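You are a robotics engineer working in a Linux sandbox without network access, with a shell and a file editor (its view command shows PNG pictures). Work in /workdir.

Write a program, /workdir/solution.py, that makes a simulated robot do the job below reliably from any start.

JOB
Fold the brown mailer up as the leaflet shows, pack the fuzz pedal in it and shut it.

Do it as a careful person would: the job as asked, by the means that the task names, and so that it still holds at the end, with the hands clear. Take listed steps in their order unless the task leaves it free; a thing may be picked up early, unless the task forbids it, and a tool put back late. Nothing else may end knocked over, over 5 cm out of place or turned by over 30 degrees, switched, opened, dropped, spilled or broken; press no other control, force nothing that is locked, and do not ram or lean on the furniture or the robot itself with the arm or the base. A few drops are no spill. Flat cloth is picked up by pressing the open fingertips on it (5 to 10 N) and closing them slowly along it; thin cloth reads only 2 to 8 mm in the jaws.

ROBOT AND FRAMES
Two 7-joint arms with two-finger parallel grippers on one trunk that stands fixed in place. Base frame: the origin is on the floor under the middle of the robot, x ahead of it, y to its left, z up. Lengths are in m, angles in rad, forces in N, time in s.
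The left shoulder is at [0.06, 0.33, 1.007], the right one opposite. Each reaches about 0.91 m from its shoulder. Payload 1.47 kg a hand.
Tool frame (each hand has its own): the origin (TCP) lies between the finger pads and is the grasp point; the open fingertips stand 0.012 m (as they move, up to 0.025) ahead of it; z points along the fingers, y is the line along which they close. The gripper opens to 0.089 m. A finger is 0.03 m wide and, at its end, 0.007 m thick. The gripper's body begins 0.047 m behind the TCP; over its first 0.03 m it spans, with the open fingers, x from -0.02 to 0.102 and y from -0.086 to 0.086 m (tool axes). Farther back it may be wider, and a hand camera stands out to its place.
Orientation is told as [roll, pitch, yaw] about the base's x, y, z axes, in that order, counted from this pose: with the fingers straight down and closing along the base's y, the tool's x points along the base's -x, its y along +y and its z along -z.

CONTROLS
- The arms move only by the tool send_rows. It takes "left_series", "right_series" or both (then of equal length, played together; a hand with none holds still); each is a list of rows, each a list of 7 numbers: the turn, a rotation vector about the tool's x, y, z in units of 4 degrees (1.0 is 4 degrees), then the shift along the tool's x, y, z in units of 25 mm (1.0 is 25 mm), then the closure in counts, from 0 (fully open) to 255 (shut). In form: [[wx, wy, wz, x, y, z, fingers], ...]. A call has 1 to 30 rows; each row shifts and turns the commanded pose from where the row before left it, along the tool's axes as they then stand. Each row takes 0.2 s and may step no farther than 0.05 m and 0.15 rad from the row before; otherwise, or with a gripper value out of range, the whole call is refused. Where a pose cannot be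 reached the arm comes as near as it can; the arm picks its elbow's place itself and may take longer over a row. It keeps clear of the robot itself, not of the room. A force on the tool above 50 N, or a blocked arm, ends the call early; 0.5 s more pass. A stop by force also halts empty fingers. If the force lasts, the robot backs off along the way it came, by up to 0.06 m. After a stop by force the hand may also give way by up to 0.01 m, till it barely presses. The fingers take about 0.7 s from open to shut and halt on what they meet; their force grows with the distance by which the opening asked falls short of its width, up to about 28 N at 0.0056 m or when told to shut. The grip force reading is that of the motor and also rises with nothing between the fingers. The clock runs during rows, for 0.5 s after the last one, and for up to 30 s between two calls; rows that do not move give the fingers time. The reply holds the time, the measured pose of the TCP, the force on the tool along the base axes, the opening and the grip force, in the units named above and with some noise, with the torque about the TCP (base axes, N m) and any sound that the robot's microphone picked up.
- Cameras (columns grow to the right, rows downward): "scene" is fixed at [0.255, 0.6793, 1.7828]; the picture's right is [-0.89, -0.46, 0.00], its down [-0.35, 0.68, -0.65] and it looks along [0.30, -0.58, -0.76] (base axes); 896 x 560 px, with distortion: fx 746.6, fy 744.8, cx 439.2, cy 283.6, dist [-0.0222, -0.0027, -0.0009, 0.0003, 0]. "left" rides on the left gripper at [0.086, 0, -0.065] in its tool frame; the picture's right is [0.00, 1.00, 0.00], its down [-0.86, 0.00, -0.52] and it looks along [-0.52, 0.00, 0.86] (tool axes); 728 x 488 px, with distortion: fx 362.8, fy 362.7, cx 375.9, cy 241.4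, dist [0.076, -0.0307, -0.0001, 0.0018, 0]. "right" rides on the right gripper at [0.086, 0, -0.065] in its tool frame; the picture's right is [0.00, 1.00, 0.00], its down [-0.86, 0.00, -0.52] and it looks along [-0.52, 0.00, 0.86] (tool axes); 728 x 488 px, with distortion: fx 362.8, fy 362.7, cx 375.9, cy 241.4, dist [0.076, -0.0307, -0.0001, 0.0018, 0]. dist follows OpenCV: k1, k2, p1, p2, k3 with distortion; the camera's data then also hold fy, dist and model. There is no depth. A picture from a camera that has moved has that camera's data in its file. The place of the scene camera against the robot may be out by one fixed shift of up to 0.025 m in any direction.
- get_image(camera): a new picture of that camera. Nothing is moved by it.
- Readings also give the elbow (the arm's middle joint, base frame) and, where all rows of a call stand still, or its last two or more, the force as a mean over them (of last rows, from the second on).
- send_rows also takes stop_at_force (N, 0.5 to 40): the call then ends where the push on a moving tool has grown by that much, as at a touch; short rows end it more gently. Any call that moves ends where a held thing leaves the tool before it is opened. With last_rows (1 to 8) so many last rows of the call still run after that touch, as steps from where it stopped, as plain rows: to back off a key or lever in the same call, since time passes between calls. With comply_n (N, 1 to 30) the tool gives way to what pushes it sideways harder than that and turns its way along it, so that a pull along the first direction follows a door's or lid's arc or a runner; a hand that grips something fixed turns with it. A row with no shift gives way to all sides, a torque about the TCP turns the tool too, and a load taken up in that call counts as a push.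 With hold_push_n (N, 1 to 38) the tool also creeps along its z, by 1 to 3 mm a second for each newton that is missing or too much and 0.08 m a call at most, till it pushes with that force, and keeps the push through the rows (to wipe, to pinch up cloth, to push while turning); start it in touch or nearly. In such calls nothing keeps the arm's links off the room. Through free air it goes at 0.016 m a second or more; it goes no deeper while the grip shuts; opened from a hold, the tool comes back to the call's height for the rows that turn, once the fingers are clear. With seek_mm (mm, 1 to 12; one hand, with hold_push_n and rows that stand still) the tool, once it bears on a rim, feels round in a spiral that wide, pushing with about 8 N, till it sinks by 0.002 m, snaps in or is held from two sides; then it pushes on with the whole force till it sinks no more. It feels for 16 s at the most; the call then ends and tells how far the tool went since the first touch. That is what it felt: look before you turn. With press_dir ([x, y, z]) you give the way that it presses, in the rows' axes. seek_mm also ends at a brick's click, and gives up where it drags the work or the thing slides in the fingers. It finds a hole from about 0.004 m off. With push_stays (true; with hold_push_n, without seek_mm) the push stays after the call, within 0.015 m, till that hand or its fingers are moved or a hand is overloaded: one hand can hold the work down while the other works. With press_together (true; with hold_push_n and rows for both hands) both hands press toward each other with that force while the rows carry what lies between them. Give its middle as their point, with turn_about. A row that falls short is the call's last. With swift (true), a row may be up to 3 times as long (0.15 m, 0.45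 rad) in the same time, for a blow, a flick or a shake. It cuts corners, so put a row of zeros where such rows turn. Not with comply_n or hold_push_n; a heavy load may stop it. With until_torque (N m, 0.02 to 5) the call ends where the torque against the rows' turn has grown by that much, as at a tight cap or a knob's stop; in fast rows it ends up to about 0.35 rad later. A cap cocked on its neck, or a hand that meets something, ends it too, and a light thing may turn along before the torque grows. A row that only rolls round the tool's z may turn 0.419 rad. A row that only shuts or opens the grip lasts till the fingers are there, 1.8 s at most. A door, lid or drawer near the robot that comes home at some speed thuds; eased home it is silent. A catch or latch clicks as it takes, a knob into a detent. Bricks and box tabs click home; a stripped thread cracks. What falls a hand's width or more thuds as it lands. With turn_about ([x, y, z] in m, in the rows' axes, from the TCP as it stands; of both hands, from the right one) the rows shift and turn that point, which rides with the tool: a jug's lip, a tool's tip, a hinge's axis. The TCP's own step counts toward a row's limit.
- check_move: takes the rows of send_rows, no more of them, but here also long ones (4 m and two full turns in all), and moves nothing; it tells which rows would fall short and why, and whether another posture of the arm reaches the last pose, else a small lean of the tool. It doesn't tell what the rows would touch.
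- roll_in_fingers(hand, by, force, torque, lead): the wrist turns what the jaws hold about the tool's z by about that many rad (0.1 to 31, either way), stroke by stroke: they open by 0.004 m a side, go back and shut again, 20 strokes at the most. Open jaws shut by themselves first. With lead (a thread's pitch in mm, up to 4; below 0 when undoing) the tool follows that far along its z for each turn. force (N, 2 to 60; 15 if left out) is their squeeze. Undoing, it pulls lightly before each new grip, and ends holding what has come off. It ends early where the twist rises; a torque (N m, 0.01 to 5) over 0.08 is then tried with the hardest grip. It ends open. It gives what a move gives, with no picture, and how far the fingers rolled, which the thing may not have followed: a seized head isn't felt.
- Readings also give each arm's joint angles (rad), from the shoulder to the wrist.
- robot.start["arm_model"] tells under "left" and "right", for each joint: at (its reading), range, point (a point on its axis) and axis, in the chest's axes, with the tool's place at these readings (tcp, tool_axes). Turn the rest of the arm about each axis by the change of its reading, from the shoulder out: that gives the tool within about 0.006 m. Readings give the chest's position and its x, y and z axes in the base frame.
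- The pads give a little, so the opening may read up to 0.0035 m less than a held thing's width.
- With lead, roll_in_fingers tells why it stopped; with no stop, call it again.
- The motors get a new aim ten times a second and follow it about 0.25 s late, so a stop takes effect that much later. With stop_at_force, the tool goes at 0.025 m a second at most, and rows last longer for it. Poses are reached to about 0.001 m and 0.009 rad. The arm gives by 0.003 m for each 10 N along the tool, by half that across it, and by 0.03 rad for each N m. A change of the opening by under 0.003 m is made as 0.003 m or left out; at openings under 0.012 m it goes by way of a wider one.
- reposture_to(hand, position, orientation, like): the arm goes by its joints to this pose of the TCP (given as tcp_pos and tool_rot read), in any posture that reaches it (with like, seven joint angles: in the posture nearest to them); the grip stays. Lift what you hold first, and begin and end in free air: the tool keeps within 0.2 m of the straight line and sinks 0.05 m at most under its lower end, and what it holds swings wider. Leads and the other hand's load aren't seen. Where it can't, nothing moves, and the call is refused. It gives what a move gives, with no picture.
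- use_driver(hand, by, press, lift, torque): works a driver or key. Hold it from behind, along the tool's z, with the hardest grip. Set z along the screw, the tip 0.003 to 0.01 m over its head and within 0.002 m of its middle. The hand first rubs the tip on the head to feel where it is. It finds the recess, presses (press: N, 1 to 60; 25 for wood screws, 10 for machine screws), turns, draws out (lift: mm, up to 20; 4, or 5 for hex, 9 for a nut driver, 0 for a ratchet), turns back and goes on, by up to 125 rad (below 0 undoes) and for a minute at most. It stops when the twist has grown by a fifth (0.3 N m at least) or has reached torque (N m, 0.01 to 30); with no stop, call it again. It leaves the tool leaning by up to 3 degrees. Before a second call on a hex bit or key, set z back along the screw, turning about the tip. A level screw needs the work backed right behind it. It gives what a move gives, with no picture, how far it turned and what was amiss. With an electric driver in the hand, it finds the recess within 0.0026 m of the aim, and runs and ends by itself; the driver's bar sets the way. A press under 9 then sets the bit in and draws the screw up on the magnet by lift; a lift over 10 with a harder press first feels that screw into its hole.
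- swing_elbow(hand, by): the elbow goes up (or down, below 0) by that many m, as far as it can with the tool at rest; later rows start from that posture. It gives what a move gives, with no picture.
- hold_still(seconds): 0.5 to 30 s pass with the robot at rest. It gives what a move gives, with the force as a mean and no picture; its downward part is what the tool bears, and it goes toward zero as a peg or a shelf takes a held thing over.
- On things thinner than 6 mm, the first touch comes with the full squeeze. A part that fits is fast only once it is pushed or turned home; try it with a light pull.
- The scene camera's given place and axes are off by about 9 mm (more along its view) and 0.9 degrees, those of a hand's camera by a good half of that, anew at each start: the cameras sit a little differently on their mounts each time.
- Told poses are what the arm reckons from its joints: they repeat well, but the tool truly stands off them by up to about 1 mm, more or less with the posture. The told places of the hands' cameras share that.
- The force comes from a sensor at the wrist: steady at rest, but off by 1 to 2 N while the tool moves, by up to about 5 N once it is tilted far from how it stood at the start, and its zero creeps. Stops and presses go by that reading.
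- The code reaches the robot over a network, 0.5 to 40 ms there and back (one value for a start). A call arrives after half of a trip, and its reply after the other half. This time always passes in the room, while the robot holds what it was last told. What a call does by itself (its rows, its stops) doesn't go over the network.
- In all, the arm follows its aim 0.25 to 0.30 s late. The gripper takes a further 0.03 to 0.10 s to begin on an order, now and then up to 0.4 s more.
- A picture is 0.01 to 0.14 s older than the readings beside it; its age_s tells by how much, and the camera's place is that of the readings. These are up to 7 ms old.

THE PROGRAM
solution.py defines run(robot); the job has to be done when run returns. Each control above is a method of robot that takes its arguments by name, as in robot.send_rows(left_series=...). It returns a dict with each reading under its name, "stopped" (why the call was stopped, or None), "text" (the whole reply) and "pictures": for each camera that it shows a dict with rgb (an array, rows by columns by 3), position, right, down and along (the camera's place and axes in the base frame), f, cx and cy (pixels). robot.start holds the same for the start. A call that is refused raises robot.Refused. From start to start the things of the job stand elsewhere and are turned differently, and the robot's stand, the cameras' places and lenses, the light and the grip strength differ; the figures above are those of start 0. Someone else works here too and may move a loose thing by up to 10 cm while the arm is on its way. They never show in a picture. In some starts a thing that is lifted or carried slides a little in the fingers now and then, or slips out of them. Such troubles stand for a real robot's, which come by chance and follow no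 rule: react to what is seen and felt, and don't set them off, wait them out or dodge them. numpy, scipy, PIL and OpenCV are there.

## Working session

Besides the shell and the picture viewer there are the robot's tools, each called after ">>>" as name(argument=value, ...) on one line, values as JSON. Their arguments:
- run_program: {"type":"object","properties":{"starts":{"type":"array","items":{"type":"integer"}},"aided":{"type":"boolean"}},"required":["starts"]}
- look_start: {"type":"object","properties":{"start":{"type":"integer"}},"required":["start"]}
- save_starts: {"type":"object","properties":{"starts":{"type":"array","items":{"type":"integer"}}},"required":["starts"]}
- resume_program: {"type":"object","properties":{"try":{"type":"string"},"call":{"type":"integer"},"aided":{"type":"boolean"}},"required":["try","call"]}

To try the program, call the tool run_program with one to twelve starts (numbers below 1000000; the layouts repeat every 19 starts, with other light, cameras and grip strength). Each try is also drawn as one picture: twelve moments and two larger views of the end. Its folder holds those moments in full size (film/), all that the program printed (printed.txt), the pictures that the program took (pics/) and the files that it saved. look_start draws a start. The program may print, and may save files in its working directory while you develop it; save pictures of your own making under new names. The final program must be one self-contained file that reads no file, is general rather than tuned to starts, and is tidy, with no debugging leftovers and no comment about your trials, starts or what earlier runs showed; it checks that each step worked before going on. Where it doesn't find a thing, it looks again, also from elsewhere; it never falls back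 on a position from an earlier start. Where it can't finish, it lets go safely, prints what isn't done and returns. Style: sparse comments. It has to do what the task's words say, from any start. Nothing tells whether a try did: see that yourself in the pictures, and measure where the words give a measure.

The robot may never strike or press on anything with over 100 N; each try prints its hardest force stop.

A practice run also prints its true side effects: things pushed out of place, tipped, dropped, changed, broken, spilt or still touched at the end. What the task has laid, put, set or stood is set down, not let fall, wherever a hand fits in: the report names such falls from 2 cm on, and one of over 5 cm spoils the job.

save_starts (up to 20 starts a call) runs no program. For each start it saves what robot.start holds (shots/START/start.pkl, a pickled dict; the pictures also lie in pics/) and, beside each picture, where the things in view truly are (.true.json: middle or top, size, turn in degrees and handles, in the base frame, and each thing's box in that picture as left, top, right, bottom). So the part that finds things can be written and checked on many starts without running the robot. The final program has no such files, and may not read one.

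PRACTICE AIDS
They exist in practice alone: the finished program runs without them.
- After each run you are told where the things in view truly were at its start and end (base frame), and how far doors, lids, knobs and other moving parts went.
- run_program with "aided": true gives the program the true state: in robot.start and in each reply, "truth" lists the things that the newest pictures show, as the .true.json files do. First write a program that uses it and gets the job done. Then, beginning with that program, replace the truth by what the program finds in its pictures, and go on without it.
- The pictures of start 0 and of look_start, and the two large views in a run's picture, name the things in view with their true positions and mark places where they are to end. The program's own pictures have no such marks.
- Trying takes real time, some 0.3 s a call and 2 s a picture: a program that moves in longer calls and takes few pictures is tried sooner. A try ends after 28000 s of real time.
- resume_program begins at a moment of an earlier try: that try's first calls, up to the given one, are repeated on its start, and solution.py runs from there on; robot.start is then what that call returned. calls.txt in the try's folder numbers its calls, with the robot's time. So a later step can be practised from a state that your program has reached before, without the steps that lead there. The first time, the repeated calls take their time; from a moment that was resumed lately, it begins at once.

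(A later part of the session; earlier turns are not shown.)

View /workdir/dbg/top.png

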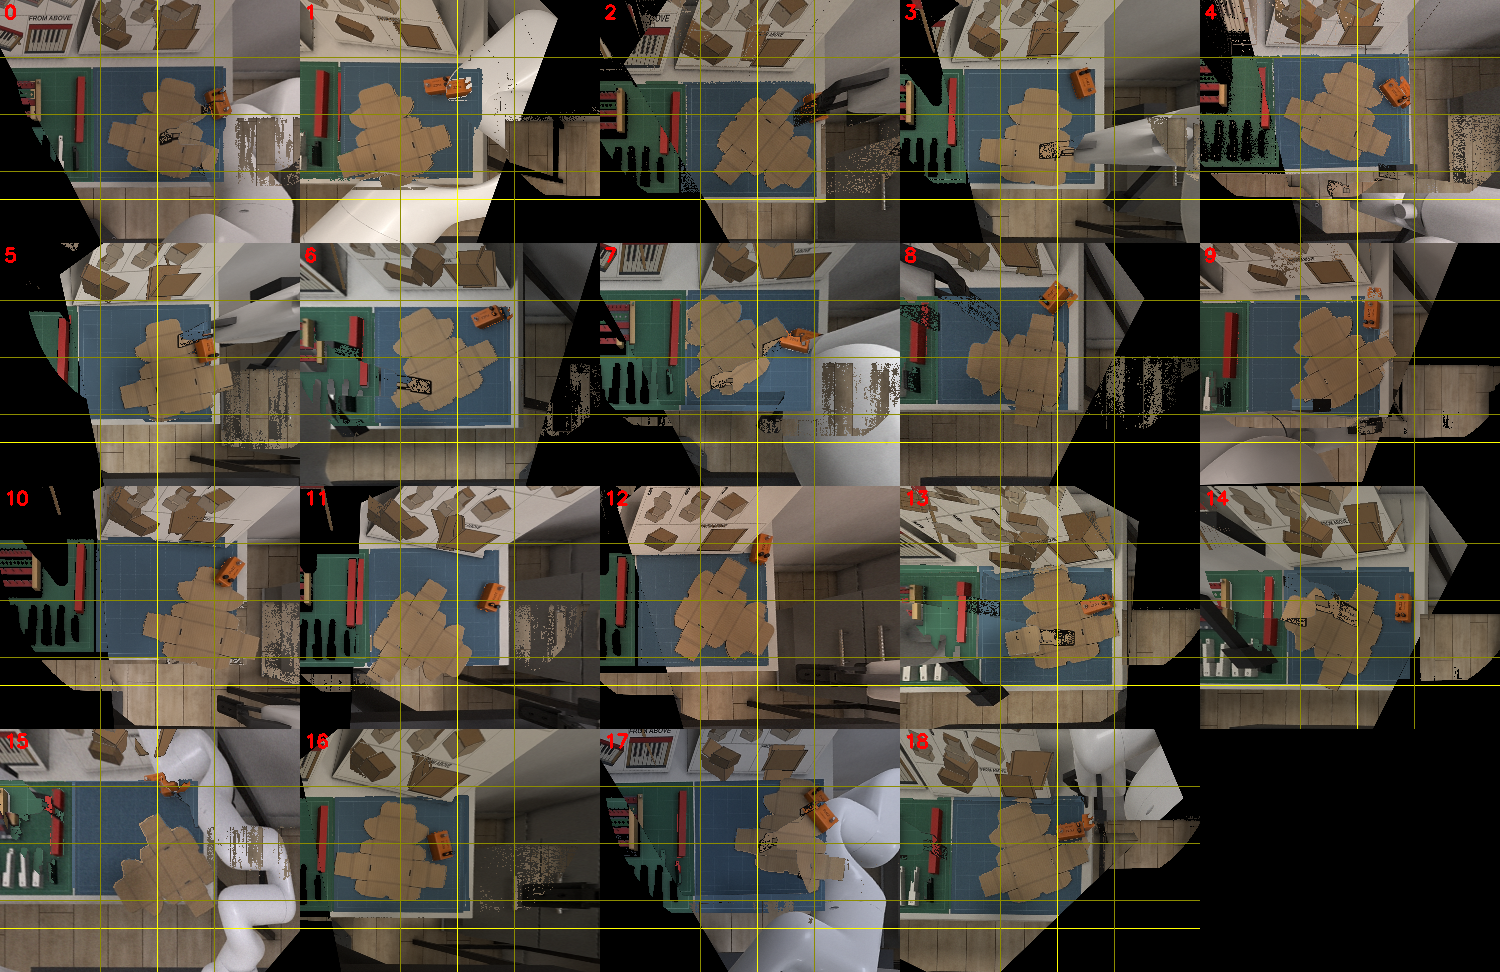

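```bash
cd /workdir; ls; ls dev; wc -l dev/*.py
```

```text
dbg
dev
pics
runs
shots
solution.py
start0
aid.py
core.py
dbg.py
e1.py
e10.py
e11.py
e12.py
e2.py
e3.py
e4.py
e5.py
e6.py
e7.py
e8.py
e9.py
kin.py
mj.py
prim.py
prim2.py
t1.py
top.py
vis.py
   37 dev/aid.py
   95 dev/core.py
    9 dev/dbg.py
   31 dev/e1.py
   15 dev/e10.py
   24 dev/e11.py
   18 dev/e12.py
   27 dev/e2.py
   17 dev/e3.py
   29 dev/e4.py
   23 dev/e5.py
   35 dev/e6.py
   28 dev/e7.py
   29 dev/e8.py
   22 dev/e9.py
   31 dev/kin.py
  142 dev/mj.py
   34 dev/prim.py
   28 dev/prim2.py
    4 dev/t1.py
   19 dev/top.py
   19 dev/vis.py
  716 total
```

```bash
cd /workdir; cat dev/core.py dev/kin.py dev/aid.py dev/prim.py dev/dbg.py dev/prim2.py
```

```text
import numpy as np, cv2, time, pickle
from scipy.spatial.transform import Rotation as Rot
from scipy.optimize import least_squares

DOWN = np.diag([-1., 1., -1.])
HANDS = ('left', 'right')
X, Y, Z = np.eye(3)
rad = np.radians

def vec(*a): return np.array(a, float)
def unit(v): return np.asarray(v, float) / np.linalg.norm(v)
def turn(axis, a): return Rot.from_rotvec(np.asarray(axis, float) * a).as_matrix()
def rotvec(R): return Rot.from_matrix(R).as_rotvec()
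def rot_of(rpy): return Rot.from_euler('xyz', rpy).as_matrix() @ DOWN
def rpy_of(R): return Rot.from_matrix(R @ DOWN).as_euler('xyz')
def frame(z, x):
    z = unit(z); x = unit(x - z * (x @ z))
    return np.column_stack([x, np.cross(z, x), z])

class Bot:
    def __init__(s, robot):
        s.robot = robot; s.st = robot.start; s.n = 0
        s.cmd = {}; s.grip = {}
        m = s.st.get('arm_model') or pickle.load(open('/workdir/shots/0/start.pkl', 'rb'))['arm_model']
        s.arm = {h: Arm(m[h], np.array(s.st['chest position'])) for h in HANDS}
        for h in HANDS:
            s.sync(h); w = s.st[h + '_grip_width']
            s.grip[h] = 0 if w > 0.085 else 255 if w < 0.004 else 255 * (1 - w / 0.089)
    def pose(s, h): return np.array(s.st[h + '_tcp_pos']), rot_of(s.st[h + '_tool_rot'])
    def force(s, h): return np.array(s.st[h + '_contact_force'])
    def sync(s, h): s.cmd[h] = s.pose(h)
    def call(s, name, **k):
        s.st = getattr(s.robot, name)(**k); s.n += 1
        return s.st
    def look(s, cam):
        r = s.robot.get_image(camera=cam); s.n += 1
        if 'truth' in r: s.st['truth'] = r['truth']
        return r['pictures'][cam]
    def steps(s, h, way, v=0.2, w=0.65):
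        p0, R0 = s.cmd[h]; g0 = s.grip[h]; out = []
        for pt in way:
            p, R = pt[0], pt[1]; g = pt[2] if len(pt) > 2 and pt[2] is not None else g0
            rv = rotvec(R0.T @ R)
            n = int(max(np.linalg.norm(p - p0) / (0.2 * v), np.linalg.norm(rv) / (0.2 * w)) - 1e-6) + 1
            out += [(p0 + (p - p0) * i / n, R0 @ turn(rv, i / n), g0 + (g - g0) * i / n) for i in range(1, n + 1)]
            p0, R0, g0 = p, R, g
        return out
    def play(s, paths, **opt):
        n = max(len(p) for p in paths.values())
        paths = {h: list(p) + [p[-1]] * (n - len(p)) for h, p in paths.items()}
        for a in range(0, n, 30):
            args = {}
            for h, path in paths.items():
                p0, R0 = s.cmd[h]; rows = []
                for p, R, g in path[a:a + 30]:
                    rows.append([float(x) for x in (*(rotvec(R0.T @ R) / rad(4)), *(R0.T @ (p - p0) / 0.025), np.clip(g, 0, 255))])
                    p0, R0 = p, R
                args[h + '_series'] = rows; s.cmd[h] = (p0, R0); s.grip[h] = g
            s.call('send_rows', **args, **opt)
            if s.st['stopped'] or 'short by' in s.st['text']:
                for h in paths: s.sync(h)
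                return s.st['stopped'] or 'short'
    def go(s, h, *way, v=0.2, w=0.65, rest=0, **opt):
        path = s.steps(h, way, v, w)
        return s.play({h: path + [path[-1]] * rest}, **opt)
    def both(s, left, right, v=0.2, w=0.65, rest=0, **opt):
        a, b = s.steps('left', left, v, w), s.steps('right', right, v, w)
        return s.play({'left': a + [a[-1]] * rest, 'right': b + [b[-1]] * rest}, **opt)
    def round_way(s, h, goal):
        p0, R0 = s.cmd[h]; p, R = goal[:2]; best = None
        d = Rot.from_matrix(R @ R0.T).as_quat()
        twist = (2 * np.arctan2(d[2], d[3]) + np.pi) % (2 * np.pi) - np.pi
        for a in (twist, twist - np.sign(twist) * 2 * np.pi):
            n = int(abs(a) / 0.4) + 2; rv = rotvec(R0.T @ turn(Z, -a) @ R)
            way = [(p0 + (p - p0) * t, turn(Z, a * t) @ R0 @ turn(rv, t), *goal[2:]) for t in np.arange(1, n + 1) / n]
            q = s.st[h + '_joint angles']
            for w in way: q = s.arm[h].ik(w[0], w[1], q, 8)[0]
            if best is None or abs(q[6]) < best[0]: best = abs(q[6]), way
        return best[1]
    def notes(s):
        keep = [l for l in s.st['text'].split('\n') if not l.startswith(('left_', 'right_', 'chest', 'time_s', 'left joints allow', 'right joints allow'))]
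        return ' | '.join(keep)
    def show(s, tag, *hs):
        o = f'[{s.n}] {tag} t={s.st["time_s"]}'
        for h in hs:
            p, R = s.pose(h); c, Rc = s.cmd[h]
            o += f' {h[0]}: p={np.round(p*1000,1).tolist()} d={np.round((p-c)*1000,1).tolist()} dr={np.degrees(np.linalg.norm(rotvec(R.T@Rc))):.1f} F={s.st[h+"_contact_force"]} w={s.st[h+"_grip_width"]}'
        print(o, s.notes())

def cam_pose(pos, look, up):
    """tool pose that puts the hand camera at pos, looking along look, picture-down along up"""
    Rc = frame(look, np.cross(up, look))
    C = np.column_stack([[0, 1, 0], unit([-0.8559, 0, -0.5171]), unit([-0.5171, 0, 0.8559])])
    R = Rc @ C.T
    return pos - R @ vec(0.086, 0, -0.065), R

def rodrigues(k, a):
    K = np.array([[0, -k[2], k[1]], [k[2], 0, -k[0]], [-k[1], k[0], 0]])
    return np.eye(3) + np.sin(a) * K + (1 - np.cos(a)) * K @ K

class Arm:
    def __init__(s, model, chest):
        s.at = np.array(model['at']); s.range = np.array(model['range'])
        s.point = np.array(model['point']) + chest; s.axis = np.array([unit(a) for a in model['axis']])
        s.tcp = np.array(model['tcp']) + chest; s.R = Rot.from_matrix(np.array(model['tool_axes']).T).as_matrix()
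    def fk(s, q):
        R, t, P, A = np.eye(3), np.zeros(3), [], []
        for a, p, d in zip(s.axis, s.point, q - s.at):
            P.append(R @ p + t); A.append(R @ a)
            Ri = rodrigues(a, d); t = t + R @ (p - Ri @ p); R = R @ Ri
        return R @ s.tcp + t, R @ s.R, np.array(P), np.array(A)
    def ik(s, p, R, q, n=30, lift=0.0):
        q = np.array(q, float)
        for i in range(n):
            p0, R0, P, A = s.fk(q)
            e = np.r_[p - p0, 0.3 * rotvec(R @ R0.T)]
            J = np.vstack([np.cross(A, p0 - P).T, 0.3 * A.T])
            Ji = J.T @ np.linalg.inv(J @ J.T + 1e-4 * np.eye(6))
            dq = Ji @ e
            if lift and i < n - 8:
                up = np.r_[np.cross(A[:3], P[3] - P[:3])[:, 2], np.zeros(4)]
                dq += lift * (up - Ji @ (J @ up))
            elif np.abs(e).max() < 1e-5: break
            q += dq * min(1, 0.3 / (np.abs(dq).max() + 1e-9))
            q[:6] = np.clip(q[:6], s.range[:6, 0], s.range[:6, 1])
        return q, np.abs(e).max()
SHORT = {'front wall':'F','back wall':'B','lid':'L','tuck flap':'T','left lid wing':'lW','right lid wing':'rW','left front ear':'lF','right front ear':'rF','left back ear':'lB','right back ear':'rB','left outer wall':'lO','right outer wall':'rO','left wall top':'lT','right wall top':'rT','left inner wall':'lI','right inner wall':'rI'}
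def things(b):
    t = b.st.get('truth') or []
    return {x['name']: x for x in (t['things'] if isinstance(t, dict) else t)}
def angles(b):
    th = things(b)
    o = ' '.join(f"{v}={th['brown mailer '+k]['now']:.0f}" for k, v in SHORT.items() if 'brown mailer ' + k in th and abs(th['brown mailer '+k]['now']) > 0.5)
    m = th.get('brown mailer')
    return o + (f" box={m['centre']},{m['yaw']},{m['tilt']}" if m else '')
class Frame:
    def __init__(s, o, yaw):
        s.o = np.asarray(o, float); s.yaw = yaw; s.R = turn(Z, yaw)
    def at(s, u, v, w): return s.o + s.R @ vec(u, v, w) / 1000
    def tool(s, tip, R, g=255, ahead=24.4):
        Rw = s.R @ R
        return s.at(*tip) - Rw[:, 2] * ahead / 1000, Rw, g
def ahead(width):
    return 12.3 + np.sqrt(55.0 ** 2 - (width / 2 - 9.0) ** 2) - 42.04
def counts(width): return 255 * (1 - width / 88.9)
def padpose(f, tip, R, width, side, x=0):
    Rw = f.R @ R
    return f.at(*tip) - Rw @ vec(x, side * width / 2, ahead(width)) / 1000, Rw, counts(width)
def true_frame(b):
    th = things(b); pts, loc = [], []
    known = {'left inner wall': ('pivot', -137.2, 0), 'right inner wall': ('pivot', 137.2, 0), 'left wall top': ('pivot', -131, 0), 'right wall top': ('pivot', 131, 0),
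             'left outer wall': ('pivot', -75.5, 0), 'right outer wall': ('pivot', 75.5, 0), 'front wall': ('pivot', 0, -44), 'back wall': ('pivot', 0, 44)}
    m = th['brown mailer']; pts.append(m['centre'][:2]); loc.append((0, 0))
    for k, (key, u, v) in known.items():
        t = th.get('brown mailer ' + k)
        side = k.split()[0]
        if t is None: continue
        if abs(u) > 100 and (abs(th.get(f'brown mailer {side} outer wall', {'now': 9})['now']) > 3): continue
        pts.append(t[key][:2]); loc.append((u / 1000, v / 1000))
    pts, loc = np.array(pts), np.array(loc); a, c = pts - pts.mean(0), loc - loc.mean(0)
    yaw = np.arctan2((c[:, 0] * a[:, 1] - c[:, 1] * a[:, 0]).sum(), (a * c).sum()) if len(pts) > 3 else rad(m['yaw'])
    o = pts.mean(0) - turn(Z, yaw)[:2, :2] @ loc.mean(0)
    return Frame((*o, 0.73), yaw)

def lean(du, dv, cam):
    """tool axes in the box frame: the hand leans by du, dv degrees toward +u, +v; its camera is on side cam"""
    return frame(-vec(np.tan(rad(du)), np.tan(rad(dv)), 1), cam)

PROFILE = np.array([(x, s * np.interp(d, [0, 2, 9, 12, 45], [4.5, 6, 6, 12, 12]), -d) for d in range(0, 46) for x in (-15, 15) for s in (-1, 1)])

def touch(hinge, out, up, length, a, R, lap):
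    """tip of the shut fingers where they bear on the back of a flap that stands at a degrees"""
    e = out * np.cos(rad(a)) + up * np.sin(rad(a)); n = out * np.sin(rad(a)) - up * np.cos(rad(a))
    z = R[:, 2]
    tip = hinge + length * e + lap * z if z @ n > 0 else hinge + (length - lap) * e
    P = PROFILE @ R.T
    if z @ n > 0:
        axis = np.cross(e, n); m = unit(np.cross(axis, z)); m *= np.sign(m @ (n + e))
        return tip + 1.5 * n + m * -(P[np.abs(PROFILE[:, 2] + lap) < 1] @ m).min()
    P = tip + P - hinge
    return tip + n * (1.5 - (P[P @ e <= length] @ n).min())

def press(b, h, f, u, v, R, deep=7, high=40):
    b.go(h, f.tool((u, v, high), R), f.tool((u, v, 20), R))
    low = -(PROFILE @ R.T)[:, 2].min()
    b.go(h, f.tool((u, v, 3 + low - deep), R), v=0.04, rest=1)
def rise(b, h, dz=0.04, v=0.1):
    p, R = b.cmd[h]; b.go(h, (p + dz * Z, R), v=v)
def hop(b,h,goal,z=0.86):
    p,R=b.cmd[h]
    if p[2]<z: b.go(h,(vec(p[0],p[1],z),R))
    up=(vec(goal[0][0],goal[0][1],max(z,goal[0][2])),*goal[1:])
    b.go(h,*b.round_way(h,up),goal)
def wall_grip(f,u,a,R0,w,r=25):
    Rw=turn(X,rad(90-a))@R0
    p,R,g=f.tool(vec(u,-44,1.5)+r*vec(0,-np.cos(rad(a)),np.sin(rad(a))),Rw,counts(w) if w else 255)
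    return p,R,g
_last={}
def A(b,tag,*hs):
    now=angles(b).split(' box=')[0].split(); m=things(b).get('brown mailer')
    d=dict(x.split('=') for x in now); ch=[]
    for k,v in SHORT.items():
        t=things(b).get('brown mailer '+k)
        if t is not None and abs(t['now']-_last.get(v,0))>1.4: ch.append(f"{v}={t['now']:.0f}"); _last[v]=t['now']
    if m and (m['centre'],m['yaw'],m['tilt'])!=_last.get('m'): _last['m']=(m['centre'],m['yaw'],m['tilt']); ch.append('box=%d,%d,%d/%d/%d'%(*np.round(np.array(m['centre'])*1000),m['yaw'],m['tilt']))
    print(f'[{b.n}] {tag}:',*ch,*[f'{h[0]}F=%.1f,%.1f,%.1f'%tuple(b.force(h)) for h in hs],b.notes()[:260])
HAND={1:'right',-1:'left'}
def up(f,dz): return Frame(f.o+dz*Z,f.yaw)
def corner(b,h,f,hinge,out,inw,axis,R,tops,r=26,start=-25,tag='ear'):
    def E(a):
        Ra=R(a); e=out*np.cos(rad(a))+inw*np.sin(rad(a)); n=out*np.sin(rad(a))-inw*np.cos(rad(a))
        P=PROFILE[:48]@Ra.T
        return f.tool(hinge+r*e+n*(1.5-(P@n).min()),Ra)
    p=E(start); q=p[0]-0.05*p[1][:,2]
    hop(b,h,(q,p[1],255),0.86); b.go(h,p,v=0.1); A(b,tag+' start',h); last=start
    for top in tops:
        b.go(h,*[E(a) for a in range(last+5,top+1,5)],v=0.06,rest=2); A(b,f'{tag} {top}',h); last=top
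    b.go(h,*[E(a) for a in range(top,65,-10)],v=0.1); p,R=b.cmd[h]; b.go(h,(p-0.07*R[:,2],R)); b.look('scene'); A(b,'rest')
def roll(b,f,s,a):
    h,o=HAND[s],HAND[-s]; RG=lean(-25*s,0,-s*X); u=-30*s
    b.go(o,wall_grip(up(f,0.055),u,a,RG,0),v=0.1,rest=2); A(b,'lifted',o)
    RS=lean(35*s,0,-Y)
    T=lambda a,R=RS,lap=28: f.tool(touch(vec(75.5*s,0,1.5),s*X,Z,119,a,R,lap),R)
    hop(b,h,f.tool((225*s,0,14),RS),0.86); b.go(h,T(20),v=0.08); A(b,'under',h)
    b.go(o,wall_grip(up(f,0.01),u,a,RG,0),v=0.05)
    b.go(o,wall_grip(up(f,-0.01),u,90,RG,0),v=0.02,stop_at_force=4); A(b,'down',o,h)
    b.go(h,*[T(x,lean(s*np.interp(x,[40,90],[35,20]),0,-Y),np.interp(x,[20,60],[28,20])) for x in range(25,96,5)],v=0.08,rest=2); A(b,f'side',h,o)
    R=lean(0,-12,-Y); v=-3
    b.go(h,f.tool((62*s,v,100),lean(15*s,-12,-Y)),f.tool((45*s,v,88),R),v=0.05)
    def J(ua,z,w): return f.tool(((ua+w/2)*s,v,z),R,counts(w),ahead(w))
    b.go(h,*[J(45,88,w) for w in range(5,51,5)],rest=2); A(b,'open',h)
    b.go(h,*[J(*x) for x in ((38,72,50),(38,57,50),(40,45,50),(42,35,48))],v=0.03,rest=1); A(b,'down',h)
    b.go(h,*[J(*x) for x in ((48,25,38),(56,22,26),(62,22,16),(72.5,22,0))],v=0.012,rest=4); A(b,f'roll w={b.st[h+"_grip_width"]}',h)
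    b.go(h,J(60,22,25),rest=4); b.go(h,J(60,90,25)); A(b,'off')
```

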